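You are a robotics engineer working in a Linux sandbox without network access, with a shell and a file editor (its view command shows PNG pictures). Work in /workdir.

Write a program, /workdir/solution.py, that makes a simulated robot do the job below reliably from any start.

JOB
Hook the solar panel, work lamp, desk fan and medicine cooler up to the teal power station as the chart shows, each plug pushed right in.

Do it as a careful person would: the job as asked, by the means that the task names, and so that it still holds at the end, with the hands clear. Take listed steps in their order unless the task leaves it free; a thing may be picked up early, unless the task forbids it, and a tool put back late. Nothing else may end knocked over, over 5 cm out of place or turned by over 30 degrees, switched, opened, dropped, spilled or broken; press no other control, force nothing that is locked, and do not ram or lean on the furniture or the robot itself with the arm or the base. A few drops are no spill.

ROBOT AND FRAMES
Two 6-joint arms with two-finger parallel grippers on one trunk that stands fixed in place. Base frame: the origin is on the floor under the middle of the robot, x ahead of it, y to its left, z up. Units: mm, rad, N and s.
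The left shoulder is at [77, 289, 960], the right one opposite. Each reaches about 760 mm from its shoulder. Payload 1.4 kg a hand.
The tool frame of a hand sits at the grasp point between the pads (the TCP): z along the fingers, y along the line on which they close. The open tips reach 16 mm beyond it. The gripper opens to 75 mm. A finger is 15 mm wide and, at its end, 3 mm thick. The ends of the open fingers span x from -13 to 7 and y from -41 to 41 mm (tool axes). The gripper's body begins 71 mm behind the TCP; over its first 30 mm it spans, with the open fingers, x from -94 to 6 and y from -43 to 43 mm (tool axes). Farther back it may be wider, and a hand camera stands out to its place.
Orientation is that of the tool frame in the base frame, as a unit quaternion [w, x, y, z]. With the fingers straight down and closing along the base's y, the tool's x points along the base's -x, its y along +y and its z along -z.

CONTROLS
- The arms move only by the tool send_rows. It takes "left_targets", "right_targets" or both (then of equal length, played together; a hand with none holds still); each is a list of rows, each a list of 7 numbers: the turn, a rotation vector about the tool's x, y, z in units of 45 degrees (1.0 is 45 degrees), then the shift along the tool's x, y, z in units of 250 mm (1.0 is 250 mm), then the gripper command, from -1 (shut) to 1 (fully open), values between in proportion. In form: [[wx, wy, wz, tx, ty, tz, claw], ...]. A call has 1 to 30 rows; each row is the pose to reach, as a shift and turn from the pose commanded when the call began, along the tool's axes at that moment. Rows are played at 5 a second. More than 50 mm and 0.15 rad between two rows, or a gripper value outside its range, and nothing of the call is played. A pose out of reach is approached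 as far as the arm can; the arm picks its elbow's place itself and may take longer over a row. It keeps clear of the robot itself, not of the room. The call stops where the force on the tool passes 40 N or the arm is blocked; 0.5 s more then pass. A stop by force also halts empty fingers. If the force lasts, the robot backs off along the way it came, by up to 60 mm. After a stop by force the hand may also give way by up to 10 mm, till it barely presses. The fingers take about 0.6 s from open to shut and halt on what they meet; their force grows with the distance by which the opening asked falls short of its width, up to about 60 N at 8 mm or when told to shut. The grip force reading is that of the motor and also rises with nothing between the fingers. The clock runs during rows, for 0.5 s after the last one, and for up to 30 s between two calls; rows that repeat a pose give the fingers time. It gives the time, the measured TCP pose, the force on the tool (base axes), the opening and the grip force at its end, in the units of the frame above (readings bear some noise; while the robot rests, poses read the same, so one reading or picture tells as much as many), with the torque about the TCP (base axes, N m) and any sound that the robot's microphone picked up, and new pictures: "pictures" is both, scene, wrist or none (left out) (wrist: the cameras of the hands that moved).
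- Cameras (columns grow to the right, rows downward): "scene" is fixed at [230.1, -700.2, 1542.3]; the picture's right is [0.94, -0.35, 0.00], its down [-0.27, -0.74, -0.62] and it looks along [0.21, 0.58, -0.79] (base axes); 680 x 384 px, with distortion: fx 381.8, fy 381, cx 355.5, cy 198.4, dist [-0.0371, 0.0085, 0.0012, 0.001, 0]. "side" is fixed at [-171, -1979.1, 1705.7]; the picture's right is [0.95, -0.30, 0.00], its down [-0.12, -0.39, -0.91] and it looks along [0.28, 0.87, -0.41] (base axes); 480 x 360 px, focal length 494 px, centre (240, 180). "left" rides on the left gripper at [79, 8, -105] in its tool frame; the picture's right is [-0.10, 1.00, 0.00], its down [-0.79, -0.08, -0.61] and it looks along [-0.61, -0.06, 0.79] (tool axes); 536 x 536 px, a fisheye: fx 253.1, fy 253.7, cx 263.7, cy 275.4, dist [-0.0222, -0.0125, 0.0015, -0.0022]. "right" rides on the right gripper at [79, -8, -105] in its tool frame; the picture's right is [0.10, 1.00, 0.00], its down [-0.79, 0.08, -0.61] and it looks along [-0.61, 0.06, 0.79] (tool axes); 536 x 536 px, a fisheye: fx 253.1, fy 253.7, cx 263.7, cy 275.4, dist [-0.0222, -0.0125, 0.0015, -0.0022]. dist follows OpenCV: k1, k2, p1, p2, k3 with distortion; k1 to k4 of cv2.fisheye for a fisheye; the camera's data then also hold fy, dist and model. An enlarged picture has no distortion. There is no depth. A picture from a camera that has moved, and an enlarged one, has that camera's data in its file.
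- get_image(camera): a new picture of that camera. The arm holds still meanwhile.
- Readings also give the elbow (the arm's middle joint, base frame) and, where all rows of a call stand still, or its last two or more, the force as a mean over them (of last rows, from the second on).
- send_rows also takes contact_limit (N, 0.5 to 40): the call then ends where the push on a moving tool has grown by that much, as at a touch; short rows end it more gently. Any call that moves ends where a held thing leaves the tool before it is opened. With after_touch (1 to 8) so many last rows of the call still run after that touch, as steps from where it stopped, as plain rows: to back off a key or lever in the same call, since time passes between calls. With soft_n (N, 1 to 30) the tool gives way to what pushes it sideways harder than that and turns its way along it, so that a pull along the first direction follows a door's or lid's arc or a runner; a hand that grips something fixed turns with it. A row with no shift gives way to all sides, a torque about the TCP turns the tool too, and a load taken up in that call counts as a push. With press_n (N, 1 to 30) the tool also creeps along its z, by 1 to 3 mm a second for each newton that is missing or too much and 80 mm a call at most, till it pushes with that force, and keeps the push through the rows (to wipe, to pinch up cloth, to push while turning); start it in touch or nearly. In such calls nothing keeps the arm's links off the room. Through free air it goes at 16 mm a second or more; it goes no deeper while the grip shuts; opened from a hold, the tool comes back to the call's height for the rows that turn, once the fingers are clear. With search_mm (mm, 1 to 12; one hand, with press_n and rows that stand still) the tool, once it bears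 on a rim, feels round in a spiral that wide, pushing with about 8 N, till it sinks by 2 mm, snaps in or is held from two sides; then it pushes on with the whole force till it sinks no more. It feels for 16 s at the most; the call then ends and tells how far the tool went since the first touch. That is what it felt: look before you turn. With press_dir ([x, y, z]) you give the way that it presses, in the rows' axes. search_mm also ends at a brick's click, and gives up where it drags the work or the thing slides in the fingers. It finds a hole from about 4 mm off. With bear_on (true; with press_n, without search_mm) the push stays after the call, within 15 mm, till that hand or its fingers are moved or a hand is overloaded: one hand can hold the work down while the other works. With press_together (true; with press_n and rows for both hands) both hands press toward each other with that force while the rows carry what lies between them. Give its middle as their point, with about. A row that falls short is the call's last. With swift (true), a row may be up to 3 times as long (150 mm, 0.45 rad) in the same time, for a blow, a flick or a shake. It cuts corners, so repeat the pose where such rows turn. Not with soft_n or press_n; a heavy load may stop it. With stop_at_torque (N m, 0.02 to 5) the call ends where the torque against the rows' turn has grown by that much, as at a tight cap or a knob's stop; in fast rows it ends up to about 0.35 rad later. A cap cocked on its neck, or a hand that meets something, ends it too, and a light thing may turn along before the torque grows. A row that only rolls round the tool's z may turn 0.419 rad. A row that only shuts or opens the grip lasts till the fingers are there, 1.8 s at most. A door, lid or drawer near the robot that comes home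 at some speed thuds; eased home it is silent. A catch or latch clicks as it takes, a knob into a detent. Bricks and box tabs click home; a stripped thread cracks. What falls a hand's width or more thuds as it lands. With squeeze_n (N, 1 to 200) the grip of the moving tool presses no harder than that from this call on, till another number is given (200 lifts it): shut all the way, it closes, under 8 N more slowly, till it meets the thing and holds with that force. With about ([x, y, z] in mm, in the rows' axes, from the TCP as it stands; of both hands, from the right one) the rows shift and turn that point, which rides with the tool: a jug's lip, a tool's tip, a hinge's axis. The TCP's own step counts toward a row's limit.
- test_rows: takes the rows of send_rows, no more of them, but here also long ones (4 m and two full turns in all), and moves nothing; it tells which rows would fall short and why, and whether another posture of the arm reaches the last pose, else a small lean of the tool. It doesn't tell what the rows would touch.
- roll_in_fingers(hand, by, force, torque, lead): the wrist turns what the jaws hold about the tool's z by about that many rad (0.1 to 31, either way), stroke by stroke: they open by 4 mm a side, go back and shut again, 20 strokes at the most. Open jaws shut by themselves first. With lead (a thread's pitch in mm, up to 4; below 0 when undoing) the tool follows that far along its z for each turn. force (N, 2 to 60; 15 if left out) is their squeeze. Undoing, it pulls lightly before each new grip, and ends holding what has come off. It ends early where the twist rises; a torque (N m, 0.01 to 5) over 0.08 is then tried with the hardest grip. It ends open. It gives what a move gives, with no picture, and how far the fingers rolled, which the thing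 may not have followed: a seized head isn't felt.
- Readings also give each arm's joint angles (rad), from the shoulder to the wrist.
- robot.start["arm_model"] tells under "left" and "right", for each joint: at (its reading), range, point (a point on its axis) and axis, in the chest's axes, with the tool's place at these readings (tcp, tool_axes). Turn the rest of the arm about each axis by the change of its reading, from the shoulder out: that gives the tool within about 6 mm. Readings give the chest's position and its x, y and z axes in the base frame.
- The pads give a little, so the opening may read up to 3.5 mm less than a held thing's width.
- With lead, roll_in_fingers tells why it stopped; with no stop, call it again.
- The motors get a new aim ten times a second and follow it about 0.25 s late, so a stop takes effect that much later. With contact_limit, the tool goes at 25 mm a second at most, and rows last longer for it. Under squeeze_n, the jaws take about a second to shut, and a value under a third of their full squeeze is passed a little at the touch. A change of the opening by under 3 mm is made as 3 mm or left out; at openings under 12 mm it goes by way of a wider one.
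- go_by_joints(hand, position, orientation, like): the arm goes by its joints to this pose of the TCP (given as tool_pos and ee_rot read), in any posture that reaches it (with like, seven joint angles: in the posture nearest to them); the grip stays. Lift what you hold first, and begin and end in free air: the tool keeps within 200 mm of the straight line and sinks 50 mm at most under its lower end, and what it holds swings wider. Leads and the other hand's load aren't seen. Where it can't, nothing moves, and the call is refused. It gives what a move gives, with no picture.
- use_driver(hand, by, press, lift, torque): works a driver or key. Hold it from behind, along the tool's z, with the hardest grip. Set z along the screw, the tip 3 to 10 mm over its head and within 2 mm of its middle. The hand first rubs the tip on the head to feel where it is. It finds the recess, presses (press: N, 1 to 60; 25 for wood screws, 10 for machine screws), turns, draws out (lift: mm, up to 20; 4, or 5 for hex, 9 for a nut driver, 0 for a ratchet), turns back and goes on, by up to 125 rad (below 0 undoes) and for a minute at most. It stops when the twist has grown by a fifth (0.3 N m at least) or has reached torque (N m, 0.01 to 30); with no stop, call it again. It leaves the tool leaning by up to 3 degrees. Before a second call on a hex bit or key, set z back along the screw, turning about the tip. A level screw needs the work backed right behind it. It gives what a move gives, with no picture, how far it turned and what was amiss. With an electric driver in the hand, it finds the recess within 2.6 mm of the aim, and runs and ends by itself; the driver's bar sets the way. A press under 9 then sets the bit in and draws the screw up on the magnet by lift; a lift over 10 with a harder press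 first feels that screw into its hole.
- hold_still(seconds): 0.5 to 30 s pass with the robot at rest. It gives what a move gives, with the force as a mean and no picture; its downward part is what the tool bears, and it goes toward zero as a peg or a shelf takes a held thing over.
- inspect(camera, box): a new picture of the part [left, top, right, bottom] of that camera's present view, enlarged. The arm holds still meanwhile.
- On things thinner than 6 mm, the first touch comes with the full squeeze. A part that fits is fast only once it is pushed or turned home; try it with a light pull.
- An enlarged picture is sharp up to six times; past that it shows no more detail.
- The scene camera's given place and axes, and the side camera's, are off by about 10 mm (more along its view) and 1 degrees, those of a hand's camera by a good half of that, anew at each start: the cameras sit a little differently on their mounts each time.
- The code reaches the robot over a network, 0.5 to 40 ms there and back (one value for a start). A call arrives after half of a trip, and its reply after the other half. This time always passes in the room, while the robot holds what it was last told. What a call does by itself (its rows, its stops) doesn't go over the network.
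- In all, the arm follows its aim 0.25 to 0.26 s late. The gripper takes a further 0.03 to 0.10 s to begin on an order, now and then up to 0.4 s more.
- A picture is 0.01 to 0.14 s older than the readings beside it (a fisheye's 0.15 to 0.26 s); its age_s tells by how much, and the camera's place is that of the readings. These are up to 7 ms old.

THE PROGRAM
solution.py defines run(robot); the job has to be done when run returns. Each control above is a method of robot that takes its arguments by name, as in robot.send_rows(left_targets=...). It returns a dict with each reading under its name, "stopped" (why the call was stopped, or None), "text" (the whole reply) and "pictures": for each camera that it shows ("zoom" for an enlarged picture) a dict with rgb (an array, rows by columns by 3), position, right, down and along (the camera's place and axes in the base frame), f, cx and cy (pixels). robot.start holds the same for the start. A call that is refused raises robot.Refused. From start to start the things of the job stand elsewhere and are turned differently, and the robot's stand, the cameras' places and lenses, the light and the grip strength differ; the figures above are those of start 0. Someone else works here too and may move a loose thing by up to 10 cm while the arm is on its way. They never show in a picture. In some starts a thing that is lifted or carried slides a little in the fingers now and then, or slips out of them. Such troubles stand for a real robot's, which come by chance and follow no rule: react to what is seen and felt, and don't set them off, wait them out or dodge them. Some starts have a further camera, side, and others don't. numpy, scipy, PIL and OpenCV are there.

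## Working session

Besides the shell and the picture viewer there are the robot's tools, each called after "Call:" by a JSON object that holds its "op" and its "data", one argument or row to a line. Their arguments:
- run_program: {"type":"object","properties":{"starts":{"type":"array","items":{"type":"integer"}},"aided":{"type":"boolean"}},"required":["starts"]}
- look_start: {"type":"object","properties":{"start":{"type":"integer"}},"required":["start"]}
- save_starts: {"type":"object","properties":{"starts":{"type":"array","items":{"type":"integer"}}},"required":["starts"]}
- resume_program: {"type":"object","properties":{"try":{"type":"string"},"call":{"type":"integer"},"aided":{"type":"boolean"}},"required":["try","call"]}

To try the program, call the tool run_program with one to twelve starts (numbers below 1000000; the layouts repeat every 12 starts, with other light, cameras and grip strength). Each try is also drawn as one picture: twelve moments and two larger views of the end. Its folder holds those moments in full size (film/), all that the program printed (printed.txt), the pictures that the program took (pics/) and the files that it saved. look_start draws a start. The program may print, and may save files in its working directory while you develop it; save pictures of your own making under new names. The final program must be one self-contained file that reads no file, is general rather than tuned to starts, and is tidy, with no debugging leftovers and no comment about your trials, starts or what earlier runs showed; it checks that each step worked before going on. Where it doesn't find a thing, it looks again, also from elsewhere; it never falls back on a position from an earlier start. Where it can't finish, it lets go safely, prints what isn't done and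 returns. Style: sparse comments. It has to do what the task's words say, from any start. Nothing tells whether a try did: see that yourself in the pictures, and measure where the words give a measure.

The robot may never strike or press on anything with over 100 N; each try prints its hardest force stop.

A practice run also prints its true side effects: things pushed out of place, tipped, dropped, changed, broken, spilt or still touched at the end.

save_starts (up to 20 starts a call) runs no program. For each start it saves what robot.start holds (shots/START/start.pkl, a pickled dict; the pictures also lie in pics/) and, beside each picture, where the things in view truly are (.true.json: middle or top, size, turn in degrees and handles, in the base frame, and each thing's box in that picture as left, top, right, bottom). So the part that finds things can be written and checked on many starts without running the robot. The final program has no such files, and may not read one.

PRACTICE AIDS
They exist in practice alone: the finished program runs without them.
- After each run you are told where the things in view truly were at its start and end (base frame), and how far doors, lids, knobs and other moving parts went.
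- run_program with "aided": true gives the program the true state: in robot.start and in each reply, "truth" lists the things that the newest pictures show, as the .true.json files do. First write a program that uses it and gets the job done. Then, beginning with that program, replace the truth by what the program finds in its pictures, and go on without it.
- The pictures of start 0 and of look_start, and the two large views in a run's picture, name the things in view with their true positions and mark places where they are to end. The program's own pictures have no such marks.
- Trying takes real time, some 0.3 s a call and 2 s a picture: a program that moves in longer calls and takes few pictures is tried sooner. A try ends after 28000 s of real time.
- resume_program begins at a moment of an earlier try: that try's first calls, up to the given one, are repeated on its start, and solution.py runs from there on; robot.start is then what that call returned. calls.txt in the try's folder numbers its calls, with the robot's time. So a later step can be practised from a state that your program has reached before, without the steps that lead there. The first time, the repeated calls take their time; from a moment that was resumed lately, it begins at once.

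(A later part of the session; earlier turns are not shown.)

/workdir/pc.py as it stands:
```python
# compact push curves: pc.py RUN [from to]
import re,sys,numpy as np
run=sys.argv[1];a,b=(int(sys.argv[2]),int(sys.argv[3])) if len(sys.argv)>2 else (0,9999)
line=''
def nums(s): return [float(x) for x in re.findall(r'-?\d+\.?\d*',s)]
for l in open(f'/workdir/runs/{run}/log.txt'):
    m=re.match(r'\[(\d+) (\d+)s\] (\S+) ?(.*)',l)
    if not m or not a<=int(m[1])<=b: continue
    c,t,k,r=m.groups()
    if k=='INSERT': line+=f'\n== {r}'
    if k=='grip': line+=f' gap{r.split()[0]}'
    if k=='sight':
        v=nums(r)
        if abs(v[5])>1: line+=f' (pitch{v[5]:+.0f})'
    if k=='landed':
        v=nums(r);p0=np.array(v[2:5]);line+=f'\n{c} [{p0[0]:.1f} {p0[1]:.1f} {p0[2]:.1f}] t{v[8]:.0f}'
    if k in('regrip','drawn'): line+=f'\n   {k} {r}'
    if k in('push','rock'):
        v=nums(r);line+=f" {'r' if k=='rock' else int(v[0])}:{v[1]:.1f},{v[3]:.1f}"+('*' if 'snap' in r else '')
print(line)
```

```bash
cd /workdir && cat src/a_geo.py src/b_arm.py
```

```text
"""Hooks four devices up to the power station. Lengths in mm, poses as 4x4 matrices in the base frame."""
from contextlib import suppress
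from functools import cache

import cv2
import numpy as np
from scipy import ndimage, sparse
from scipy.optimize import least_squares, minimize
from scipy.sparse.csgraph import connected_components
from scipy.spatial.transform import Rotation

DEG = np.pi / 180
inv = np.linalg.inv
norm = np.linalg.norm


class Trouble(Exception):
    """A step did not work."""


# ---------------------------------------------------------------- geometry

def turn(vector):
    angle = norm(vector)
    if angle < 1e-12:
        return np.eye(3)
    x, y, z = np.asarray(vector) / angle
    k = np.array([[0, -z, y], [z, 0, -x], [-y, x, 0]])
    return np.eye(3) + np.sin(angle) * k + (1 - np.cos(angle)) * k @ k


def turn_of(matrix):
    return Rotation.from_matrix(matrix[:3, :3]).as_rotvec()


def frame(place=(0, 0, 0), axes=None):
    pose = np.eye(4)
    pose[:3, 3] = place
    if axes is not None:
        pose[:3, :3] = axes
    return pose


def nudge(step):
    return frame(step[:3], turn(step[3:6]))


def level(place, heading):
    return frame(place, turn([0, 0, heading]))


def heading_of(pose):
    return np.arctan2(-pose[0, 1], pose[1, 1])


def wrap(angle):
    return (angle + np.pi) % (2 * np.pi) - np.pi


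def carry(pose, points):
    return np.asarray(points, float) @ pose[:3, :3].T + pose[:3, 3]


def gap_between(goal, pose):
    """Shift and turn, in base axes, from pose to goal."""
    return np.r_[goal[:3, 3] - pose[:3, 3], turn_of(goal[:3, :3] @ pose[:3, :3].T)]


def unit(vectors):
    return vectors / (norm(vectors, axis=-1, keepdims=True) + 1e-12)


def tool_at(place, heading, tilt):
    """Fingers down, then leaned so that they point along the heading by tilt."""
    return level(place, heading) @ frame(axes=turn([0, np.pi - tilt, 0]))


def along(corners, spacing, trim=0.0):
    """Points on a polyline, and its direction at each."""
    points, ways = [], []
    corners = np.asarray(corners, float)
    for a, b in zip(corners, corners[1:]):
        length = norm(b - a)
        for s in np.linspace(trim, length - trim, max(2, int((length - 2 * trim) / spacing) + 1)):
            points.append(a + (b - a) * s / length)
            ways.append((b - a) / length)
    return np.array(points), np.array(ways)


# ---------------------------------------------------------------- pictures

def lookup(image, pixels):
    pixels = np.asarray(pixels, np.float32)
    flat = pixels.reshape(-1, 2)
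    table = np.pad(flat, ((0, -len(flat) % 1024), (0, 0))).reshape(-1, 1024, 2)
    values = cv2.remap(image, table, None, cv2.INTER_LINEAR, borderMode=cv2.BORDER_REPLICATE)
    return values.reshape((-1,) + image.shape[2:])[:len(flat)].reshape(pixels.shape[:-1] + image.shape[2:])


def blur(image, sigma):
    return cv2.GaussianBlur(image, (0, 0), sigma)


def stated_pose(picture):
    axes = np.array([picture["right"], picture["down"], picture["along"]]).T
    return frame(picture["position"], Rotation.from_matrix(axes).as_matrix())


class View:
    """A picture from a hand camera, with its lens and its place."""

    def __init__(self, picture, pose):
        self.rgb = np.asarray(picture["rgb"], np.float32)
        self.grey = self.rgb.mean(2)
        self.focal = np.array([picture["f"], picture.get("fy", picture["f"])])
        self.centre = np.array([picture["cx"], picture["cy"]]) - 0.5
        self.bend = np.r_[1, picture["dist"]][::-1] if picture.get("model") == "fisheye" else None
        self.pose = pose
        self.clear = np.ones(self.grey.shape, np.float32)

    def pixels(self, points, pose=None):
        local = carry(inv(self.pose if pose is None else pose), points)
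        if self.bend is None:
            scale = 1 / np.maximum(local[..., 2], 1e-3)
        else:
            radius = np.hypot(local[..., 0], local[..., 1]) + 1e-9
            angle = np.minimum(np.arctan2(radius, local[..., 2]), 1.5)
            scale = angle * np.polyval(self.bend, angle ** 2) / radius
        return self.centre + self.focal * local[..., :2] * scale[..., None]

    def rays(self, pixels):
        """Unit vectors in the camera's axes."""
        flat = (np.asarray(pixels, float) - self.centre) / self.focal
        radius = norm(flat, axis=-1, keepdims=True) + 1e-12
        angle = np.arctan(radius)
        if self.bend is not None:
            for _ in range(10):
                angle = np.minimum(radius / np.polyval(self.bend, angle ** 2), 1.4)
        return np.concatenate([flat / radius * np.sin(angle), np.cos(angle)], -1)

    def shows(self, pixels):
        size = np.array(self.grey.shape[::-1])
        return np.all((pixels > 1) & (pixels < size - 2), -1) & (lookup(self.clear, pixels) > 0.5)


def normals_of(pixels, ahead):
    return unit(ahead - pixels)[..., ::-1] * [1, -1]


def find_edges(image, pixels, normals, reach, sign=0):
    """How far along each normal the nearest strong edge lies, and its strength."""
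    steps = np.arange(-reach - 1, reach + 1.01, 0.5)
    profile = lookup(image, pixels[:, None] + steps[:, None] * normals[:, None])
    slope = profile[:, 2:] - profile[:, :-2]
    if slope.ndim == 3:
        slope = norm(slope, axis=2)
    else:
        slope = np.maximum(slope * sign, 0) if sign else np.abs(slope)
    steps = steps[1:-1]
    best = (slope * np.exp(-0.7 * (steps / reach) ** 2))[:, 1:-1].argmax(1) + 1
    a, b, c = (slope[np.arange(len(best)), best + k] for k in (-1, 0, 1))
    fine = np.clip((a - c) / np.minimum(a - 2 * b + c, -1e-6) / 2, -1, 1)
    return steps[best] + 0.5 * fine, b


def peak_of(scores):
    """Where a table of scores is highest, between its entries."""
    top = np.array(np.unravel_index(scores.argmax(), scores.shape))
    padded, fine = np.pad(scores, 1, "reflect"), []
    for step in np.eye(scores.ndim, dtype=int):
        a, b, c = (padded[tuple(top + 1 + k * step)] for k in (-1, 0, 1))
        fine.append((a - c) / min(a - 2 * b + c, -1e-9) / 2)
    return top + fine
# ---------------------------------------------------------------- arms

JOINTS = [0, 1, 3, 4, 5, 6]
LINK_KG = [1.3, 0.9, 0.46, 0.35, 0.8]
SAG = np.array([0.03, 0.03, 0.03, 0.28, 0.33, 0.3]) * DEG  # per N m
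BACKLASH = 0.15 * DEG
STIFFNESS = np.array([80, 80, 80, 10, 10, 10.0])  # N m per rad
FRICTION = np.array([4, 12, 10, 8, 8, 6.5]) / 1000  # rad by which a moving joint trails its command
OPEN = 75.0
FULL_SQUEEZE = 200
WRIST_RADIUS = 55
FINGER = [[(7, 0, 15), (7, 3, 15), (-9, 0, 15), (-9, 3, 15), (8, 7, -15), (8, 0, -15), (-34, 0, -15)],
          [(8, 7, -15), (8, 0, -15), (-34, 0, -15), (8, 23, -50), (8, 23, -68), (8, 0, -68), (-57, 0, -36),
           (-57, 23, -56)],
          [(-57, 0, -36), (-57, 23, -56), (-70, 0, -45), (-95, 0, -55), (-95, 10, -60)]]


class Arm:
    """One arm. Its aim and readings are the motors' view; pose and goals are where the hand truly is."""

    def __init__(self, robot, side):
        self.robot, self.side = robot, side
        self.sign = 1 if side == "left" else -1
        start = robot.start
        model = start["arm_model"][side]
        chest = np.array(start["chest position"], float)
        self.home = np.array(model["at"])[JOINTS]
        self.limits = np.array(model["range"])[JOINTS]
        self.pivots = np.array(model["point"])[JOINTS] + chest
        self.axes = unit(np.array(model["axis"])[JOINTS])
        self.home_pose = frame(model["tcp"] + chest, Rotation.from_matrix(np.array(model["tool_axes"]).T).as_matrix())
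        self.stated_mount = inv(self.home_pose) @ stated_pose(start["pictures"][side])
        self.mount = self.stated_mount.copy()
        self.lens = View(start["pictures"][side], None)
        self.offsets = np.zeros(6)
        self.shift = np.zeros(3)
        self.load = np.zeros(6)
        self.way = np.ones(6)
        self.lag = {1: FRICTION.copy(), -1: -FRICTION}
        self.joints = self.home.copy()
        self.base_link = self.home[0]
        self.aim = self.home_pose.copy()
        self.opening, self.squeeze = OPEN, FULL_SQUEEZE
        self.reply, self.heard = start, ""
        self.held = None  # a held plug's pose in the hand

    def chain(self, joints):
        """The tool's pose, and a point on and the direction of each joint's axis."""
        axes, place = np.eye(3), np.zeros(3)
        pivots, ways = [], []
        for pivot, axis, angle in zip(self.pivots, self.axes, joints - self.home):
            pivots.append(axes @ pivot + place)
            ways.append(axes @ axis)
            axes = axes @ turn(axis * angle)
            place = pivots[-1] - axes @ pivot
        return frame(place, axes) @ self.home_pose, np.array(pivots), np.array(ways)

    def forward(self, joints):
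        return self.chain(joints)[0]

    def jacobian(self, joints, point):
        _, pivots, ways = self.chain(joints)
        return np.vstack([np.cross(ways, point - pivots).T, ways.T])

    def solve(self, goal, joints=None):
        if joints is None:
            out = goal[:2, 3] - self.pivots[0, :2]
            bearing = np.arctan2(out[1], out[0])
            joints = np.array([-self.sign * bearing, 0.6, 1.6, 0.6, 1.57, -self.sign * (bearing - heading_of(goal))])
        weight = np.r_[1, 1, 1, 200, 200, 200]
        for _ in range(30):
            pose, pivots, ways = self.chain(joints)
            miss = gap_between(goal, pose) * weight
            if norm(miss) < 0.005:
                break
            slopes = np.vstack([np.cross(ways, pose[:3, 3] - pivots).T, 200 * ways.T])
            step = np.linalg.solve(slopes.T @ slopes + 10 * np.eye(6), slopes.T @ miss)
            joints = joints + step * min(1, 0.4 / (np.abs(step).max() + 1e-12))
        return joints

    def room(self, goal, force=(0, 0, 0)):
        """How far (rad) the motors' aims are from their ends at this pose; below 0 it is out of reach."""
        goal = frame(-self.shift) @ goal
        joints = self.solve(goal)
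        if norm(self.forward(joints)[:3, 3] - goal[:3, 3]) > 0.5:
            return -1.0
        wound = self.jacobian(joints, goal[:3, 3])[:3].T @ force / 1000 / STIFFNESS
        joints = joints - self.offsets + [0 * wound, wound]
        return min(np.min(joints - self.limits[:, 0]), np.min(self.limits[:, 1] - joints), joints[:, 2].min() - 0.4)

    def droop(self, joints):
        """How far the links lie from the motors' readings."""
        pose, pivots, ways = self.chain(joints + self.offsets)
        centres = np.vstack([(pivots[1:4] + pivots[2:5]) / 2, pivots[5], carry(pose, [-44, 0, -110])])
        weights = np.outer(LINK_KG, [0, 0, -9.81e-3])
        torque = np.array([0] + [np.cross(centres[i - 1:] - pivots[i], weights[i - 1:]).sum(0) @ ways[i]
                                 for i in range(1, 6)]) - self.load
        return self.offsets + SAG * torque + BACKLASH * np.tanh(torque / 0.1)

    def link_angles(self):
        angles = self.joints + self.droop(self.joints)
        angles[0] += self.base_link - self.joints[0]
        return angles

    def motor_angles(self, goal):
        links = self.solve(frame(-self.shift) @ goal)
        return links - self.droop(links - self.offsets)

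    @property
    def pose(self):
        return frame(self.shift) @ self.forward(self.link_angles())

    @property
    def gap(self):
        return self.reply[self.side + "_finger_gap"]

    @property
    def snapped(self):
        return self.heard.rfind("snap") > self.heard.rfind("pop")

    @property
    def force(self):
        return np.array(self.reply.get(self.side + "_mean force", self.reply[self.side + "_ft_force"]))

    def read(self, axes=None):
        """Blend the readings into joint angles; a picture's axes are the finest of them."""
        angles = np.array(self.reply[self.side + "_joint angles"])[JOINTS]
        noise = np.r_[[0.1] * 3, [1e-3 if axes is None else 3e-4] * 3]
        if axes is None:
            axes = Rotation.from_quat(np.roll(self.reply[self.side + "_ee_rot"], -1)).as_matrix()
        pose = frame(self.reply[self.side + "_tool_pos"], axes)
        slopes = self.jacobian(angles, pose[:3, 3]) / noise[:, None]
        miss = gap_between(pose, self.forward(angles)) / noise
        self.joints = angles + np.linalg.solve(slopes.T @ slopes + np.eye(6) / 6e-4 ** 2, slopes.T @ miss)
        self.base_link = np.clip(self.base_link, self.joints[0] - BACKLASH, self.joints[0] + BACKLASH)

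    def play(self, aims):
        """Send the motors through these poses. Returns why the arm was stopped, or None."""
        while aims:
            batch, aims = aims[:30], aims[30:]
            steps = [inv(self.aim) @ aim for aim in batch]
            claw = 2 * self.opening / OPEN - 1
            rows = [np.r_[turn_of(s) / (45 * DEG), s[:3, 3] / 250, claw].tolist() for s in steps]
            self.reply = self.robot.send_rows(squeeze_n=self.squeeze, **{self.side + "_targets": rows})
            self.read()
            self.heard += self.reply.get("heard") or ""
            self.aim = batch[-1]
            stop = self.reply["stopped"] or ("out of reach" if "out of reach" in self.reply["text"] else None)
            if stop:
                self.take_aim()
            if self.held is not None and self.gap < 7:
                self.held = None
                raise Trouble(f"the plug slipped out of the {self.side} hand")
            if stop:
                return stop
        return None

    def take_aim(self):
        """Rows count from the commanded pose, which a stop changes: set it anew, to where the arm is."""
        self.aim = self.forward(self.joints)
        orientation = np.roll(Rotation.from_matrix(self.aim[:3, :3]).as_quat(), 1)
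        with suppress(self.robot.Refused):
            self.reply = self.robot.go_by_joints(hand=self.side, position=self.aim[:3, 3].tolist(),
                                                 orientation=orientation.tolist(),
                                                 like=list(self.reply[self.side + "_joint angles"]))
            self.read()

    def wait(self, rows):
        return self.play([self.aim] * rows)

    def move(self, aims):
        """Play poses that lie in free air."""
        stop = self.play(aims)
        if stop:
            raise Trouble(f"the {self.side} arm was {stop}")

    def paced(self, aims):
        """These poses with more between them where a joint would turn too fast."""
        joints, poses = self.solve(self.aim, self.joints), []
        for aim in aims:
            ahead = self.solve(aim, joints)
            steps = np.linspace(joints, ahead, int(np.abs(ahead - joints).max() / 0.17) + 2)
            poses += [self.forward(step) for step in steps[1:]]
            joints = ahead
        return poses

    def go(self, *goals, step=30.0, settle=0):
        self.load, aims = np.zeros(6), [self.aim]
        for goal in goals:
            aims += between(aims[-1], self.forward(self.motor_angles(goal)), step)
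        self.move(self.paced(aims[1:]) + aims[-1:] * settle)
        if np.abs(self.solve(self.aim, self.joints) - self.joints).max() > 0.06:
            log('HELD UP', self.solve(self.aim, self.joints) - self.joints)
            self.take_aim()
            raise Trouble(f"the {self.side} arm was held up")

    def land(self, goal, back, rows=8, learn=0.0):
        """Come to goal from goal + back, each joint running one way so that its friction can be allowed for."""
        self.load = np.zeros(6)
        end = self.motor_angles(goal)
        path = [self.motor_angles(frame(np.multiply(back, s)) @ goal) - end for s in np.linspace(1, 0, rows + 1)]
        self.way = np.where(np.abs(path[0]) > 0.003, np.sign(path[0]), self.way)
        end[0] -= self.way[0] * BACKLASH
        run_up = self.way * np.maximum(0.01 + 2 * FRICTION - self.way * path[0], 0)
        lag = np.where(self.way < 0, self.lag[1], self.lag[-1])
        aims = between(self.aim, self.forward(end + path[0] + run_up), 15)
        aims += [self.forward(end + path[k] + run_up * (1 - k / rows) ** 2 + lag) for k in range(1, rows + 1)]
        self.move(aims)
        for sign, known in self.lag.items():
            seen = np.clip(end + lag - self.joints, sign * FRICTION - 0.012, sign * FRICTION + 0.012)
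            known += learn * (seen - known) * (self.way == -sign)

    def press(self, goals, point, force):
        """Wind the joints' springs up so that the hand, going through goals, bears on a point with this force."""
        self.load = self.jacobian(self.link_angles(), point - self.shift)[:3].T @ force / 1000
        aims = [self.forward(self.motor_angles(goal) + self.load / STIFFNESS) for goal in goals]
        return self.play(between(self.aim, aims[0], 10) + aims + aims[-1:])

    def grip(self, opening, squeeze=FULL_SQUEEZE):
        self.opening, self.squeeze = opening, squeeze
        self.wait(4)

    def view_of(self, picture):
        self.read(stated_pose(picture)[:3, :3] @ self.stated_mount[:3, :3].T)
        view = View(picture, self.pose @ self.mount)
        view.links = self.link_angles()
        self.hide_hand(view, self.gap)
        return view

    def look(self):
        return self.view_of(self.robot.get_image(camera=self.side)["pictures"][self.side])

    def zoom(self, point, size):
        """An enlarged picture, size mm wide, round a point."""
        camera, last = self.pose @ self.mount, min(self.lens.grey.shape) - 1
        half = np.clip(self.lens.focal[0] * size / 2 / norm(point - camera[:3, 3]), 20, 150)
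        middle = np.clip(self.lens.pixels(point, camera), half, last - half)
        box = [int(round(v)) for v in np.r_[middle - half, middle + half]]
        return self.view_of(self.robot.inspect(camera=self.side, box=box)["pictures"]["zoom"])

    def hide_hand(self, view, gap):
        view.clear[:] = 1
        if view.bend is not None:
            view.clear[:] = 0
            cv2.circle(view.clear, tuple(int(v) for v in view.centre), int(0.487 * len(view.clear)), 1, -1)
        parts = finger_parts(gap)
        parts.append([(x, y, z) for y in np.linspace(-60, 60, 7) for x, z in ((10, -62), (10, -96), (-94, -55))])
        parts.append([(-20, y, z) for y in (-34, 34) for z in (-90, -170)])
        for part in parts:
            outline = np.clip(view.pixels(part, self.mount), -9000, 9000).astype(np.int32)
            cv2.fillConvexPoly(view.clear, cv2.convexHull(outline), 0)


def finger_parts(gap):
    return [(np.array(part) + [0, gap / 2, 0]) * [1, side, 1] for part in FINGER for side in (1, -1)]


@cache
def hand_points(gap):
    corners = [(6, -43), (6, 43), (-80, 43), (-94, 20), (-94, -20), (-80, -43), (6, -43)]
    body = [along([(x, y, z) for x, y in corners], 15)[0] for z in (-71, -100, -150, -200)]
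    camera = np.mgrid[64:95:30, -23:24:46, -120:-89:30].reshape(3, -1).T
    return np.vstack([along(part, 10)[0] for part in finger_parts(gap)] + body + [camera])


def between(first, last, step):
    """Poses from first (left out) to last; the heading never swings round the back."""
    headings = heading_of(first), heading_of(last)
    leans = [turn([0, 0, -h]) @ pose[:3, :3] for h, pose in zip(headings, (first, last))]
    swing, lean, shift = headings[1] - headings[0], turn_of(leans[1] @ leans[0].T), last[:3, 3] - first[:3, 3]
    count = int(np.ceil(max(norm(shift), 280 * np.hypot(swing, norm(lean)), 1e-3) / step))
    return [level(first[:3, 3] + shift * s, headings[0] + swing * s) @ frame(axes=turn(lean * s) @ leans[0])
            for s in np.arange(1, count + 1) / count]
```

```bash
cd /workdir && cat src/c_calib.py src/d_plugs.py src/e_sockets.py; cat dev.py
```

```text
# ---------------------------------------------------------------- self-calibration

MAT_Z = 742.0  # the calibration ties the frame to the mat at this height
CORD_Z = MAT_Z + 2.5
# The left hand's round of looks (x, y, z, heading, tilt); the right hand's is its mirror image.
TOUR = [(345, 10, 940, -5, 0), (345, 180, 930, 0, -5), (345, 340, 930, 0, 0), (370, 360, 860, -20, 35),
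        (380, 230, 850, 0, 38), (375, 100, 850, 15, 35), (365, -20, 860, -25, 32), (330, 40, 850, -75, 25),
        (330, 240, 840, -65, 25), (340, 260, 835, -5, 12), (340, 330, 850, 55, 25), (400, 260, 1010, 10, 15)]
FINGER_OUTLINE = np.array([[7.6, 60.25, -54.2], [7.4, 43.8, -15], [6.55, 39.5, 13.1], [5.1, 37.5, 14.1],
                           [-7.9, 37.5, 13.8], [-38.2, 37.5, -31.9]])
RAIL_FINGER_ROOT = [7.7, 57.05, -47.75]
MOUNT_SPREAD = np.r_[[9.0] * 3, [0.6 * DEG] * 3]


def skew(v):
    out = np.zeros(v.shape + (3,))
    out[..., 2, 1], out[..., 0, 2], out[..., 1, 0] = v[..., 0], v[..., 1], v[..., 2]
    return out - np.swapaxes(out, -1, -2)


def fit_fingers(arm, views):
    """Place the camera on the hand by the fingers, the only sharp thing in the mean of many pictures."""
    points, ways = [], []
    for side, outline in ((-arm.sign, FINGER_OUTLINE), (arm.sign, np.vstack([RAIL_FINGER_ROOT, FINGER_OUTLINE[1:]]))):
        for a, b, count, trim in zip(outline, outline[1:], (20, 12, 3, 4, 14), (0.06, 0.1, 0.35, 0.3, 0.08)):
            points.append((a + (b - a) * np.linspace(trim, 1 - trim, count)[:, None]) * [1, side, 1])
            ways.append(np.tile(unit(b - a) * [side, 1, side], (count, 1)))
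    points, ways = np.vstack(points), np.vstack(ways)
    lens, mean = views[0], np.mean([view.grey for view in views], 0)

    def outline_at(step):
        mount = arm.stated_mount @ nudge(step)
        pixels = lens.pixels(points, mount)
        return pixels, normals_of(pixels, lens.pixels(points + ways, mount))

    def contrast(step):
        pixels, normals = outline_at(step)
        return np.tanh((lookup(soft, pixels - 2.5 * normals) - lookup(soft, pixels + 2.5 * normals)) / 25).sum()

    soft, sharp = blur(mean, 1.5), blur(mean, 0.7)
    grid = np.mgrid[-20:21:2, -20:21:2, -33:34:3].reshape(3, -1).T
    step = max((np.r_[shift, 0.0, 0, 0] for shift in grid), key=contrast)
    for reach in (5, 3, 2):
        pixels, normals = outline_at(step)
        offsets, strength = find_edges(sharp, pixels, normals, reach, -1)
        edges, trust = pixels + normals * offsets[:, None], np.clip(strength / 10, 0, 1) / 0.6
        fit = least_squares(lambda x: np.r_[((outline_at(x)[0] - edges) * normals).sum(1) * trust, x / MOUNT_SPREAD],
                            step, loss="soft_l1", x_scale=MOUNT_SPREAD)
        step = fit.x
    if np.mean((np.abs(offsets) < 1) & (strength > 4)) < 0.5:
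        raise Trouble(f"the {arm.side} fingers were not found in their camera")
    arm.mount = arm.stated_mount @ nudge(step)
    return fit.jac.T @ fit.jac


def match_features(views):
    """All features' rays and picture numbers, and the pairs of features that look alike."""
    sift = cv2.SIFT_create(contrastThreshold=0.012, enable_precise_upscale=True)
    rays, codes = [], []
    for view in views:
        mask = cv2.erode(view.clear, np.ones((11, 11))).astype(np.uint8)
        keys, code = sift.detectAndCompute(view.grey.astype(np.uint8), mask)
        small = np.array([key.size < 12 for key in keys])
        rays.append(view.rays(np.array([key.pt for key in keys])[small]))
        codes.append(np.sqrt(code / code.sum(1, keepdims=True))[small])
    first = np.cumsum([0] + [len(r) for r in rays])
    pairs = []
    for i in range(len(views)):
        for j in range(i):
            likeness = codes[i] @ codes[j].T
            best = likeness.argmax(1)
            second, top = np.partition(likeness, -2, axis=1)[:, -2:].T
            sure = np.nonzero((1 - top < 0.55 * (1 - second)) & (likeness.argmax(0)[best] == np.arange(len(best))))[0]
            pairs.append(np.c_[sure + first[i], best[sure] + first[j]])
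    return np.vstack(rays), np.repeat(np.arange(len(views)), np.diff(first)), np.vstack(pairs)


def intersect(origins, ways, owner):
    """For each owner, the point nearest to its rays."""
    across = np.eye(3) - ways[:, :, None] * ways[:, None, :]
    left, right = np.zeros((owner.max() + 1, 3, 3)), np.zeros((owner.max() + 1, 3))
    np.add.at(left, owner, across + 2e-4 * np.eye(3))
    np.add.at(right, owner, np.einsum("nij,nj->ni", across, origins) + 2e-4 * (origins + 400 * ways))
    return np.linalg.solve(left, right[..., None])[..., 0]


class Bundle:
    """Finds the joint offsets and camera mounts under which the pictures agree with each other."""

    def __init__(self, arms, shots, mount_information):
        self.arms, self.shots = arms, shots
        self.x = np.zeros(30 + 6 * len(shots))  # per arm: joints, mount, shift; per picture: the joints' play
        blocks = []
        for arm, information in zip(arms, mount_information):
            at_tool = np.c_[arm.jacobian(arm.home, arm.home_pose[:3, 3])[:3], np.zeros((3, 6)), np.eye(3)] / 6
            own = sparse.block_diag([np.eye(6) / (3 * DEG) ** 2, information, np.eye(3) / 40 ** 2]).toarray()
            blocks.append(own + at_tool.T @ at_tool)
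        play = np.diag(1 / (np.array([0.08, 0.03, 0.03, 0.07, 0.07, 0.1]) * DEG) ** 2)
        self.prior = sparse.block_diag(blocks + [play] * len(shots)).toarray()

    def cameras(self):
        """Each picture's pose, and how these change with the unknowns."""
        poses, slopes = [], np.zeros((6 * len(self.shots), len(self.x)))
        for i, (arm, view) in enumerate(self.shots):
            a, s, rows = 15 * self.arms.index(arm), 30 + 6 * i, slopes[6 * i:6 * i + 6]
            links = view.links + self.x[a:a + 6] + self.x[s:s + 6]
            pose = arm.forward(links) @ arm.mount @ nudge(self.x[a + 6:a + 12])
            rows[:, a:a + 6] = rows[:, s:s + 6] = arm.jacobian(links, pose[:3, 3])
            rows[:3, a + 6:a + 9] = rows[3:, a + 9:a + 12] = pose[:3, :3]
            rows[:3, a + 12:a + 15] = np.eye(3)
            poses.append(frame(self.x[a + 12:a + 15]) @ pose)
        return np.array(poses), slopes

    def adjust(self, rays, shot, track, scales):
        """Robust Gauss-Newton steps with the points eliminated. Returns each ray's miss in rad."""
        points, count, rows = None, track.max() + 1, np.arange(len(rays) + 1)
        for scale in scales:
            poses, slopes = self.cameras()
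            origins, ways = poses[shot, :3, 3], np.einsum("nij,nj->ni", poses[shot, :3, :3], rays)
            if points is None:
                points = intersect(origins, ways, track)
            distance = np.maximum(norm(points[track] - origins, axis=1), 20)
            toward = unit(points[track] - origins)
            misses = norm(toward - ways, axis=1)
            weight = (1 / np.hypot(scale, misses))[:, None, None]
            by_point = (np.eye(3) - toward[:, :, None] * toward[:, None, :]) / distance[:, None, None] * weight
            by_pose = np.concatenate([-by_point, skew(ways) * weight], 2)
            residual = ((toward - ways) * weight[:, 0]).ravel()
            blocks = np.zeros((count, 3, 3))
            np.add.at(blocks, track, by_point.transpose(0, 2, 1) @ by_point)
            blocks += np.eye(3) * (1e-5 * np.trace(blocks, axis1=1, axis2=2) + 1e-9)[:, None, None]
            spread = sparse.bsr_matrix((inv(blocks), np.arange(count), np.arange(count + 1)))
            a = sparse.bsr_matrix((by_pose, shot, rows), shape=(3 * len(rays), 6 * len(poses)))
            b = sparse.bsr_matrix((by_point, track, rows), shape=(3 * len(rays), 3 * count))
            mixed, pull = (a.T @ b).tocsr(), b.T @ residual
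            normal = slopes.T @ (a.T @ a - mixed @ spread @ mixed.T).toarray() @ slopes + self.prior
            step = -np.linalg.solve(normal, slopes.T @ (a.T @ residual - mixed @ (spread @ pull)) + self.prior @ self.x)
            self.x += step
            moves = -(spread @ (pull + mixed.T @ (slopes @ step))).reshape(-1, 3)
            points += unit(moves) * np.minimum(norm(moves, axis=1, keepdims=True), 100)
        return misses


def height_of_leads(views):
    """The height at which the pictures from above lie on each other best."""
    def agreement(z):
        grid = np.mgrid[280:470:1.5, -500:400:1.5, z:z + 1].transpose(1, 2, 3, 0)[:, :, 0]
        layers = []
        for view in views:
            pixels = view.pixels(grid)
            grey = np.log(lookup(view.rgb, pixels).max(2) + 10)
            steep = unit(view.pose[:3, 3] - grid)[..., 2] > 0.65
            layers.append((blur(grey, 1) - blur(grey, 3)) * view.shows(pixels) * steep)
        return np.sum(np.sum(layers, 0) ** 2) - np.sum(np.square(layers))

    views = [view for view in views if view.pose[2, 2] < -0.7]
    z = CORD_Z
    for step, count in ((4.0, 5), (1.5, 2)):
        heights = z + step * np.arange(-count, count + 1)
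        scores = [agreement(height) for height in heights]
        k = int(np.argmax(scores[1:-1]))
        curve = np.polyfit(heights[k:k + 3] - z, scores[k:k + 3], 2)
        z -= curve[1] / curve[0] / 2
    return z


def calibrate(arms, shots):
    """Correct both arms from the pictures of the tour, and give these their true places."""
    information = [fit_fingers(arm, [view for owner, view in shots if owner is arm]) for arm in arms]
    for arm, view in shots:
        arm.hide_hand(view, OPEN)
    rays, shot, pairs = match_features([view for _, view in shots])
    bundle = Bundle(arms, shots, information)
    used = pairs.ravel()
    misses = bundle.adjust(rays[used], shot[used], np.arange(len(used)) // 2, np.geomspace(0.04, 0.001, 14))
    pairs = pairs[misses.reshape(-1, 2).max(1) < 0.002]
    links = sparse.coo_matrix((np.ones(len(pairs)), pairs.T), shape=(len(rays),) * 2)
    used = np.unique(pairs)
    track = np.unique(connected_components(links, directed=False)[1][used], return_inverse=True)[1]
    misses = bundle.adjust(rays[used], shot[used], track, np.geomspace(0.003, 0.001, 7))
    if np.sum(misses < 0.002) < 30 * len(shots):
        raise Trouble("the hand cameras' pictures do not agree")
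    for (_, view), pose in zip(shots, bundle.cameras()[0]):
        view.pose = pose
    rise = frame([0, 0, CORD_Z - height_of_leads([view for _, view in shots])])
    for _, view in shots:
        view.pose = rise @ view.pose
    for arm, found in zip(arms, bundle.x[:30].reshape(2, 15)):
        arm.offsets, arm.mount, arm.shift = found[:6], arm.mount @ nudge(found[6:12]), carry(rise, found[12:])
    log('calib', len(pairs), np.median(misses) * 253, rise[2, 3], [(a.offsets / DEG, a.mount[:3, 3], a.shift) for a in arms])


def parking(arm):
    return tool_at((330, arm.sign * 400, 990), arm.sign * 10 * DEG, 10 * DEG)


def tour(arm):
    shots = []
    for x, y, z, heading, tilt in TOUR:
        arm.go(tool_at((x, arm.sign * y, z), arm.sign * heading * DEG, tilt * DEG), settle=3)
        shots.append((arm, arm.look()))
    arm.go(parking(arm))
    return shots


# ---------------------------------------------------------------- plugs

BODY = 28.0  # a plug's frame is at the front of its body, x toward the tip
KINDS = {"round": (13.0, 13.0, 9.5), "slim": (13.0, 11.0, 6.5), "wide": (17.0, 11.0, 9.0)}  # width, height, tip
TINTS = {"yellow": [0.5, 0.5, -1], "red": [1, -1, 0], "blue": [-1, 0, 1], "white": [0, 0, 1]}
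AREA = np.array([[200, -700], [620, 600]])


def balanced(rgb, where=None):
    """Colours scaled so that the usual one, the mat's or the table's, is grey."""
    sample = (rgb[where] if np.any(where) else rgb.reshape(-1, 3))[::7] + 5
    return rgb / np.median(sample / sample.mean(1, keepdims=True), 0).astype(np.float32)


def colour_maps(rgb):
    """How much each pixel of a top view (1 mm a pixel) looks like each lead, 0 to 1."""
    r, g, b = rgb.transpose(2, 0, 1)
    top, low = rgb.max(2) + 15, rgb.min(2)
    light = np.log(blur(top, 0.7))
    ground = cv2.morphologyEx(light, cv2.MORPH_OPEN, cv2.getStructuringElement(cv2.MORPH_ELLIPSE, (29, 29)))
    grey = np.clip((low + 15) / top * 7 - 4.2, 0, 1)
    maps = {"yellow": ((np.minimum(r, g) - b) / top - 0.15) / 0.25,
            "red": ((r - np.maximum(g, b) - np.maximum(g - b, 0)) / top - 0.1) / 0.25,
            "blue": ((b - (r + g) / 2) / top - 0.12) / 0.22,
            "white": (light - ground - 0.12) / 0.45}
    maps = {name: np.clip(value, 0, 1) for name, value in maps.items()}
    maps["white"] *= grey
    return maps


def body_of(kind):
    width, height, _ = KINDS[kind]
    angles = (np.arange(20) + 0.5) * 18 * DEG
    ways = np.c_[np.cos(angles), np.sin(angles)]
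    radius, bevel = (6.2, 0.3) if kind == "round" else (1.5, 0.9)
    core = 0 if kind == "round" else np.sign(ways) * [width / 2 - radius, height / 2 - radius]
    rings = ((0, bevel), (-bevel, 0), (bevel - BODY, 0), (-BODY, bevel))
    return np.vstack([np.c_[np.full(20, x), core + ways * (radius - less)] for x, less in rings])


def lying(kind, middle, heading):
    return level([middle[0], middle[1], MAT_Z + KINDS[kind][1] / 2], heading) @ frame([BODY / 2, 0, 0])


class Plug:
    def __init__(self, colour, kind, pose, score=0.0):
        self.colour, self.kind, self.pose, self.score = colour, kind, pose, score
        self.crowded = False

    @property
    def middle(self):
        return carry(self.pose, [-BODY / 2, 0, 0])

    def fitted(self, view, spread, hand=None):
        """This plug moved till its outline lies on the picture's. spread: along, front y, rear y, front z, rear z."""
        spread, body = np.array(spread, float), body_of(self.kind)
        scale = view.focal[0] / carry(inv(view.pose), self.middle)[2]
        tint = blur(view.rgb @ np.float32(TINTS[self.colour]), max(0.2 * scale, 0.7))
        contrast = 0.3 * max(np.percentile(lookup(tint, view.pixels(carry(self.pose, body * 0.7))), 85), 25)
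        clear = view.clear if hand is None else self.clear_in_hand(view, hand)

        def pose_at(x):
            return self.pose @ frame([x[0], x[1], x[3]], turn(np.array([0, x[4] - x[3], x[1] - x[2]]) / BODY))

        def edges(x, reach):
            hull = cv2.convexHull(view.pixels(carry(pose_at(x), body)).astype(np.float32))[:, 0]
            hull = np.vstack([hull, hull[:1]])
            run = np.r_[0, np.cumsum(norm(np.diff(hull, axis=0), axis=1))]
            ring = np.array([np.interp(np.linspace(0, run[-1], 161), run, side) for side in hull.T]).T
            points, out = (ring[1:] + ring[:-1]) / 2, normals_of(ring[:-1], ring[1:]) * reach * scale
            inner, outer = lookup(tint, [points - out, points + out])
            return np.tanh(np.maximum(inner - outer, 0) / contrast), lookup(clear, points) * run[-1] / scale / 160

        def cost(u, reach):
            strength, length = edges(u * spread, reach)
            return 0.25 * u @ u - (strength - 0.25) @ length

        wide = [i for i in range(5) if spread[i] > 1.5]
        grid = np.zeros((9 ** len(wide), 5))
< truncated lines 285-342 >
..., 13]) + mean([-21], [-8, 8]) / 2 + mean([19, 27], [-5, 0, 5]) / 2
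        scores = 0.55 * flanks + 0.3 * ends + 0.15 * mean([-17, -22, -27, -32], [0]) - 0.4 * ground
        best, found = scores.max(1), []
        kind = "round" if colour in ("yellow", "red") else "slim"
        while len(found) < 4 and best.max() > 0.25:
            i = best.argmax()
            found.append(Plug(colour, kind, lying(kind, spots[i], headings[scores[i].argmax()]), best[i]))
            best[norm((carry(inv(found[-1].pose), spots)[:, :2] + [BODY / 2, 0]) / [28, 12], axis=1) < 1] = 0
        return found
# ---------------------------------------------------------------- sockets

SOCKET_Z = MAT_Z + 35.5  # a socket's frame is at its mouth, x into the device
HOLES = {"round": (6.5, 6.5), "slim": (9.5, 3.8), "wide": (13.2, 5.6)}
RIM = 0.85
# Per device: the colour of its front, and boxes round it (front, back, right, left, top) in its frame.
DEVICES = {
    "power station": ("dark", [(0, 130, -105, 105, 87), (45, 85, -70, 70, 121)]),
    "solar panel": ("dark", [(0, 170, -48, 112, 28), (12, 170, -48, 112, 70), (35, 170, -48, 112, 140),
                             (80, 170, -48, 112, 250)]),
    "work lamp": ("yellow", [(0, 110, -43, 43, 28), (25, 90, -43, 43, 110)]),
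    "desk fan": ("white", [(0, 110, -50, 50, 28), (25, 90, -55, 55, 137)]),
    "medicine cooler": ("blue", [(0, 170, -84, 41, 90)]),
}
# The chart, in the order of work: label, device, place along its front, kind of plug, lead.
CHART = [
    ("SOLAR OUT", "solar panel", 0, "round", "yellow"), ("SOLAR IN", "power station", 75, "round", "yellow"),
    ("12 V IN", "medicine cooler", 0, "round", "red"), ("12 V OUT", "power station", -75, "round", "red"),
    ("LAMP 5 V", "work lamp", 0, "slim", "white"), ("USB 1", "power station", 25, "wide", "white"),
    ("FAN 5 V", "desk fan", 0, "slim", "blue"), ("USB 2", "power station", -25, "wide", "blue"),
]


def face_grid(right, left, bottom, top, step):
    z, y = np.mgrid[bottom:top + 1e-6:step, right:left + 1e-6:step]
    return np.dstack([0 * y, y, z])


def details(grey, step, mask=None):
    """The picture without its shading; with a mask, only the fine details of what that lets through."""
    image = np.sqrt(np.maximum(grey, 0))
    if mask is None:
        return blur(image, 0.3 / step) - blur(image, 5 / step)
    mask = np.ones_like(image) * mask
    fine, coarse = (blur(image * mask, size / step) / (blur(mask, size / step) + 1e-4) for size in (0.3, 1.5))
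    return (fine - coarse) * mask


def socket_scores(grey, kind, step):
    """How much each pixel of an upright picture of a front looks like a socket: in a dark, and in a light front."""
    _, y, z = np.abs(face_grid(-13, 13, -8, 8, step)).transpose(2, 0, 1)
    width, height = HOLES[kind]
    outside = np.hypot(y, z) - width / 2 if kind == "round" else np.maximum(y - width / 2, z - height / 2)
    hole, ring = (np.clip(0.5 - (outside - edge) / step, 0, 1).astype(np.float32) for edge in (0, RIM))
    image, scores = details(grey, step), []
    spread = np.sqrt(np.maximum(cv2.blur(image ** 2, y.shape[::-1]) - cv2.blur(image, y.shape[::-1]) ** 2, 0) + 0.01)
    for front, rim in ((0.3, 1.0), (1.0, 0.8)):
        stencil = details(blur(0.1 + front * (1 - ring) + rim * (ring - hole), 0.3 / step), step)
        stencil = (stencil - stencil.mean()) / stencil.std() / stencil.size
        scores.append(cv2.filter2D(image, -1, stencil) / spread)
    return np.array(scores)


def front_colour(rgb, dark):
    r, g, b = rgb / (rgb.max() + 15)
    return "yellow" if min(r, g) - b > 0.3 else "blue" if b - r > 0.25 else "dark" if dark else "white"


def spot_sockets(view):
    """What looks like a socket at the sockets' height: (kind, colour of the front, place, score)."""
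    eye, rgb, spots = view.pose[:3, 3], balanced(view.rgb), []
    for x in np.arange(400, 700, 40):
        if x < eye[0] + 130:
            continue
        band = 12 + 25 * (eye[2] - SOCKET_Z) / (x - eye[0])
        grid = face_grid(-220, 220, -band, band, 0.5) + [x, eye[1], SOCKET_Z]
        pixels = view.pixels(grid)
        picture = lookup(rgb, pixels)
        places = eye + (grid - eye) * (SOCKET_Z - eye[2]) / (grid[..., 2:] - eye[2])
        usable = cv2.erode(view.shows(pixels).astype(np.uint8), np.ones((21, 35))) * (np.abs(places[..., 0] - x) < 25)
        for kind in HOLES:
            scores = socket_scores(picture.mean(2), kind, 0.5)
            score = scores.max(0)
            for i, j in np.argwhere((score * usable > 0.55) & (score == cv2.dilate(score, np.ones((15, 25))))):
                around = np.median(picture[i - 14:i + 15, max(j - 24, 0):j + 25].reshape(-1, 3), 0)
                spots.append((kind, front_colour(around, scores[0, i, j] == score[i, j]), places[i, j], score[i, j]))
    return spots


class Device:
    def __init__(self, name):
        self.name, self.pose, self.sockets = name, None, []
        self.colour, self.boxes = DEVICES[name]

    def place_by(self, spots):
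        """Put the device where the spots fit its free sockets best. Tells whether they do."""
        free = [socket for socket in self.sockets if not socket.filled]
        spots = [spot for spot in spots if spot[1] == self.colour]
        old = 0.0 if self.pose is None else heading_of(self.pose)
        headings = np.arange(-24, 25, 2) * DEG if len(free) > 1 else [old]
        poses = [level(place, heading) @ frame([0, -socket.offset, 0]) for kind, _, place, score in spots
                 for socket in free for heading in headings if kind == socket.kind and score > 0.65]

        def fit(pose):
            return np.mean([max([score - (norm(carry(pose, [0, socket.offset, 0]) - place) / 20) ** 2
                                 for kind, _, place, score in spots if kind == socket.kind] + [0]) for socket in free])

        best = max(poses, key=fit, default=None)
        log('place', self.name, None if best is None else (best[:2, 3], round(heading_of(best) / DEG), round(fit(best), 2)))
        if best is None or fit(best) < 0.68:
            return False
        self.pose = best
        return True

    def distance(self, points):
        """From each point to the device with the plugs that are in it."""
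        local = carry(inv(self.pose), points)
        boxes = self.boxes + [(-40, 0, s.offset - 9, s.offset + 9, 7) for s in self.sockets if s.filled]
        beyond = [np.maximum([front, right, -99] - local, local - [back, left, top])
                  for front, back, right, left, top in boxes]
        return np.min(norm(np.maximum(beyond, 0), axis=-1) + np.minimum(np.max(beyond, -1), 0), 0)


class Socket:
    STEP = 0.25
    LABEL = (-36, 36, -9, 23)

    def __init__(self, label, device, offset, kind, colour):
        self.label, self.device, self.offset, self.kind, self.colour = label, device, offset, kind, colour
        self.filled, self.done, self.face = False, False, None  # a plug is in it; it has snapped home
        device.sockets.append(self)

    @property
    def pose(self):
        return self.device.pose @ frame([0, self.offset, 0])

    @pose.setter
    def pose(self, pose):
        self.device.pose = pose @ frame([0, -self.offset, 0])

    def ray_in(self, view, reach=18, turns=(0,)):
        """The way from the camera to the socket's hole, if that shows within reach of where it should be."""
        grid, found = face_grid(*(reach + 15) * np.array([-1, 1, -1, 1]), self.STEP), []
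        for degrees in turns:
            pose = self.pose @ level((0, 0, 0), degrees * DEG)
            grey = lookup(view.grey, view.pixels(carry(pose, grid)))
            scores = socket_scores(grey, self.kind, self.STEP).max(0)[60:-60, 60:-60]
            z, y = peak_of(scores) * self.STEP - reach
            found.append((scores.max(), carry(pose, [0, y, z])))
        score, place = max(found, key=lambda entry: entry[0])
        log('ray', self.label, score)
        return unit(place - view.pose[:3, 3]) if score > 0.68 else None

    def measure(self, views):
        """Place the socket from two pictures and remember its label. Tells whether both show it."""
        rays, eyes = [self.ray_in(view, turns=(-18, 0, 18)) for view in views], [view.pose[:3, 3] for view in views]
        if any(ray is None for ray in rays):
            return False
        across = [np.eye(3) - np.outer(ray, ray) for ray in rays]
        place = np.linalg.solve(sum(across) + np.diag([0, 0, 0.25]),
                                sum(a @ eye for a, eye in zip(across, eyes)) + [0, 0, 0.25 * SOCKET_Z])
        mouths = [eye + ray * (ray @ (place - eye)) for eye, ray in zip(eyes, rays)]
        label = face_grid(-32, 32, 8, 24, self.STEP)

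        def likeness(heading):
            a, b = (details(lookup(view.grey, view.pixels(carry(level(mouth, heading), label))), self.STEP)
                    for view, mouth in zip(views, mouths))
            return np.sum(a * b) / norm(a) / norm(b)

        scores = np.array([likeness(heading * DEG) for heading in range(-30, 31, 2)])
        heading = (2 * peak_of(scores)[0] - 30) * DEG
        log('measure', self.label, place, place - self.pose[:3, 3], heading / DEG, scores.max())
        if scores.max() < 0.6:
            return False
        self.pose, self.face = level(place, heading), (views[0], level(mouths[0], heading))
        return True

    def follow(self, view, plug, reach):
        """Correct the socket's place by what a picture shows of its label beside the fingers. Returns the likeness."""
        grid = face_grid(*(self.LABEL + reach * np.array([-1, 1, -1, 1])), self.STEP)
        pixels = view.pixels(carry(self.pose, grid))
        hidden = np.vstack([body_of(plug.kind) * [1, 1.25, 1.25], [(-BODY, y, z) for y in (-30, 30) for z in (0, -30)]])
        clear = cv2.erode(view.clear, np.ones((7, 7)))
        cv2.fillConvexPoly(clear, cv2.convexHull(view.pixels(carry(plug.pose, hidden)).astype(np.int32)), 0)
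        mask = (view.shows(pixels) * lookup(clear, pixels) > 0.99).astype(np.float32)
        seen = details(lookup(view.grey, pixels), self.STEP, mask)
        known, pose = self.face
        face = details(lookup(known.grey, known.pixels(carry(pose, face_grid(*self.LABEL, self.STEP)))), self.STEP, 1)
        product, energy, known_energy = (cv2.matchTemplate(a, b, cv2.TM_CCORR) for a, b in
                                         ((seen, face), (seen ** 2, np.ones_like(face)), (mask, face ** 2)))
        scores = product / np.sqrt((energy + 100) * (known_energy + 100))
        z, y = peak_of(scores) * self.STEP - reach
        log('follow', round(y, 2), round(z, 2), scores.max())
        self.dbg = (seen, face)  #dev
        if scores.max() > 0.5:
            self.pose = self.pose @ frame([0, y, z])
        return scores.max()
import pickle, time, os, traceback
np.set_printoptions(precision=2, suppress=True, linewidth=250)
_LOG = [None]; _T = [0.0, 0]
def log(*a):
    a = [round(float(v), 2) if isinstance(v, (float, np.floating)) else v for v in a]; a = [' '.join(str(v).replace('np.float64', '').replace('array', '').split()) for v in a]
    print(f'[{_T[1]} {_T[0]:.0f}s]', *a, file=_LOG[0], flush=True)
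class Spy:
    def __init__(s, robot):
        s._r = robot; s.start = robot.start; s.Refused = robot.Refused; _LOG[0] = open('log.txt', 'w'); s.truth = robot.start.get('truth')
    def __getattr__(s, name):
        if name.startswith('_'): raise AttributeError(name)
        def f(**kw):
            r = getattr(s._r, name)(**kw); _T[1] += 1; _T[0] = r.get('time_s', _T[0])
            if r.get('truth'): s.truth = r['truth']
            odd = [l for l in r['text'].split('\n') if not l.startswith(('left_', 'right_', 'time_s', 'chest', 'left joints', 'right joints', 'stops so', 'head pan', 'hardest press', 'heard: snap')) and 'times; it has' not in l and l.strip()]
            if odd and name != 'get_image': log('REPLY', name, odd)
            return r
        return f
def pack(v):
    d = dict(v.__dict__); d['rgb'] = cv2.imencode('.png', v.rgb.astype(np.uint8))[1]; d['clear'] = cv2.imencode('.png', v.clear.astype(np.uint8))[1]; del d['grey']; return d
def unpack(d):
    v = View.__new__(View); v.__dict__.update(d); v.rgb = cv2.imdecode(d['rgb'], 1).astype(np.float32); v.clear = cv2.imdecode(d['clear'], 0).astype(np.float32); v.grey = v.rgb.mean(2); return v
def keep(tag, view=None, **kw):
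    if _LOG[0] is None: return
    with open('keep.pkl', 'ab') as f: pickle.dump(dict(tag=tag, call=_T[1], view=pack(view) if view is not None else None, **kw), f)
def kept(run, tag=None):
    out = []
    with open(f'/workdir/runs/{run}/keep.pkl', 'rb') as f:
        while True:
            try: d = pickle.load(f)
            except EOFError: return out
            if tag is None or d['tag'] == tag:
                if d['view'] is not None: d['view'] = unpack(d['view'])
                out.append(d)
class Fake:
    def __init__(s, start): s.start = start
import io
def checkpoint(tag, obj):
    if _LOG[0] is None: return
    class P(pickle.Pickler):
        def persistent_id(s, o):
            if isinstance(o, (Spy, Fake)): return 'robot'
            if isinstance(o, type) and o.__name__ in globals() and globals()[o.__name__] is o and o.__module__ == Spy.__module__: return o.__name__
            if isinstance(o, dict) and 'time_s' in o and 'pictures' in o: return ('reply', {k: v for k, v in o.items() if k not in ('pictures', 'truth')})
            if isinstance(o, View): return ('view', pack(o))
            if isinstance(o, TopView): return ('reply', None)
    b = io.BytesIO(); P(b).dump(obj)
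    with open('check.pkl', 'ab') as f: pickle.dump((_T[1], tag, b.getvalue()), f)
    log('CHECKPOINT', tag)
def restore(run, call, robot):
    class U(pickle.Unpickler):
        def persistent_load(s, p):
            if isinstance(p, tuple): return p[1] if p[0] == 'reply' else unpack(p[1])
            return robot if p == 'robot' else globals()[p]
    with open(f'/workdir/runs/{run}/check.pkl', 'rb') as f:
        while True:
            c, tag, b = pickle.load(f)
            if c == call: _T[1] = call; return U(io.BytesIO(b)).load()
def start_number(start):
    import glob
    for f in glob.glob('/workdir/cal/*.pkl'):
        d = pickle.load(open(f, 'rb'))
        if norm(np.array(d['key']) - start['pictures']['scene']['position']) < 0.01: return d
def cached_arms(robot):
    arms = [Arm(robot, s) for s in ('left', 'right')]
    for a, c in zip(arms, start_number(robot.start)['cal']): a.offsets, a.mount, a.shift = c
    return arms
def up(v): return np.ascontiguousarray(v.rgb[::-1, ::-1, ::-1].astype(np.uint8))
def draw_plug(im, v, p, col=(0, 255, 0)):
    h = cv2.convexHull(v.pixels(carry(p.pose, body_of(p.kind))).astype(np.float32))[:, 0]; n = np.array(v.grey.shape[::-1]) - 1
    cv2.polylines(im, [((n - h) * 8).astype(np.int32)], True, col, 1, cv2.LINE_AA, 3)
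    cv2.circle(im, tuple(int(t) for t in n - v.pixels(carry(p.pose, [KINDS[p.kind][2], 0, 0]))), 3, col, -1); return im
```

```bash
cd /workdir && python3 pc.py 021_start10 | cut -c1-900; cat sm.py | head -40; cat lg.sh
```

```text
 gap11.5
== SOLAR OUT left gap11.5
123 [2.0 -1.1 -0.5] t47 6:2.2,-0.4 9:2.8,-0.5 r:4.1,-0.3 12:4.2,-0.8 r:5.0,-0.5 15:5.1,-0.7 r:5.3,-2.0 17:5.4,-2.3 r:5.5,-3.0 19:5.4,-3.2 r:5.6,-3.9
   regrip ((6.179546110810234), (-0.15649605474428424)) [ 4.51 0.35 -2.01] 11.8 6:4.1,-2.2 9:4.0,-2.1 r:4.0,-2.2 12:3.9,-2.4 r:4.1,-2.3 15:4.1,-2.5 r:4.4,-2.6 17:4.4,-2.8 r:4.5,-2.9 19:4.4,-3.0 r:4.7,-3.4 21:4.6,-3.5 r:4.6,-3.9 23:4.8,-4.1 r:4.8,-4.9 25:4.7,-5.0 r:5.0,-5.8 27:5.0,-5.9 r:5.0,-6.6 29:5.0,-6.9 r:5.5,-8.5
   regrip ((6.230805061525798), (-0.008451900532289959)) [ 5.22 0.31 -0.94] 11.8 6:4.8,-1.1 9:4.5,-1.2 r:4.8,-1.1 12:4.7,-1.2 r:5.3,-1.1 15:5.3,-1.4 r:6.1,-1.6 17:6.1,-1.8 r:6.5,-1.8 19:6.5,-2.0 r:6.9,-3.4 21:6.8,-3.7 r:7.4,-5.0 23:7.3,-5.2 r:7.6,-6.7 25:7.5,-7.0 r:8.1,-7.3 27:8.1,-7.5 r:8.4,-8.0 29:8.4,-8.2 r:8.7,-8.7
   regrip ((9.418456782239467), (-0.3071396882146805)) [ 8.41 -0.64 -0.91] 11.9 6:8.0,-1.1 9:7.8,-1.3 r:8.3,-1.3 12:8.2,-1.4 r:8.8,-1.4 15:8.7,-1.6 r:9.6,-1.7 17:9.6,-1.7 r:11.1,-1.6* gap11.4
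== SOLAR IN left gap11.5
255 [0.9 -0.1 0.4] t46 6:1.5,0.6 9:2.5,0.4 12:3.4,0.1 15:4.3,-0.3 r:7.7,-0.2*
# compact summary of runs
import re,sys,glob
for pat in sys.argv[1:]:
  for d in sorted(glob.glob(f'/workdir/runs/{pat}*' if '_' not in pat else f'/workdir/runs/{pat}'),key=lambda d:int(d.split('start')[1])):
    out=[];cp='';rock=0;last=''
    for l in open(d+'/log.txt'):
        m=re.match(r'\[(\d+) (\d+)s\] (\S+) ?(.*)',l)
        if not m: continue
        c,t,k,r=m.groups()
        if k=='CHECKPOINT': cp=c
        elif k=='MOVE': out.append(f"{cp}:mv-{r[0]}"+('!' if 'way' in r else ''))
        elif k=='INSERT': out.append(f"{cp}:"+r.replace(' left','/L').replace(' right','/R').replace(' ',''))
        elif k=='landed': out[-1]+='.';rock=0
        elif k in('push','rock'):
            rock+=k=='rock'
            if 'snap' in r: out[-1]+=r.split()[0]+'r'*rock
        elif k=='TROUBLE': out.append(f"<<{c} {r[4:90]}>>")
        elif k=='REPLY': out.append(f"({c} {r[11:75]})")
        elif k=='Traceback': out.append('CRASH '+('' if 'Assert' in r else r[-150:]))
        elif k=='END': out.append(f"END {t}s {float(r.split()[1])/60:.0f}min")
    print(d.split('/')[-1],' '.join(out)[:1300])
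# lg.sh RUN from to [grep]
awk -v a=$2 -v b=$3 '{n=substr($1,2)+0} n>=a && n<=b' /workdir/runs/$1/log.txt | grep -v "hardest press" | grep -E "${4:-.}" | sed 's/np.float64//g; s/array//g; s/  */ /g; s/\[ /[/g' | cut -c1-${5:-200}
```

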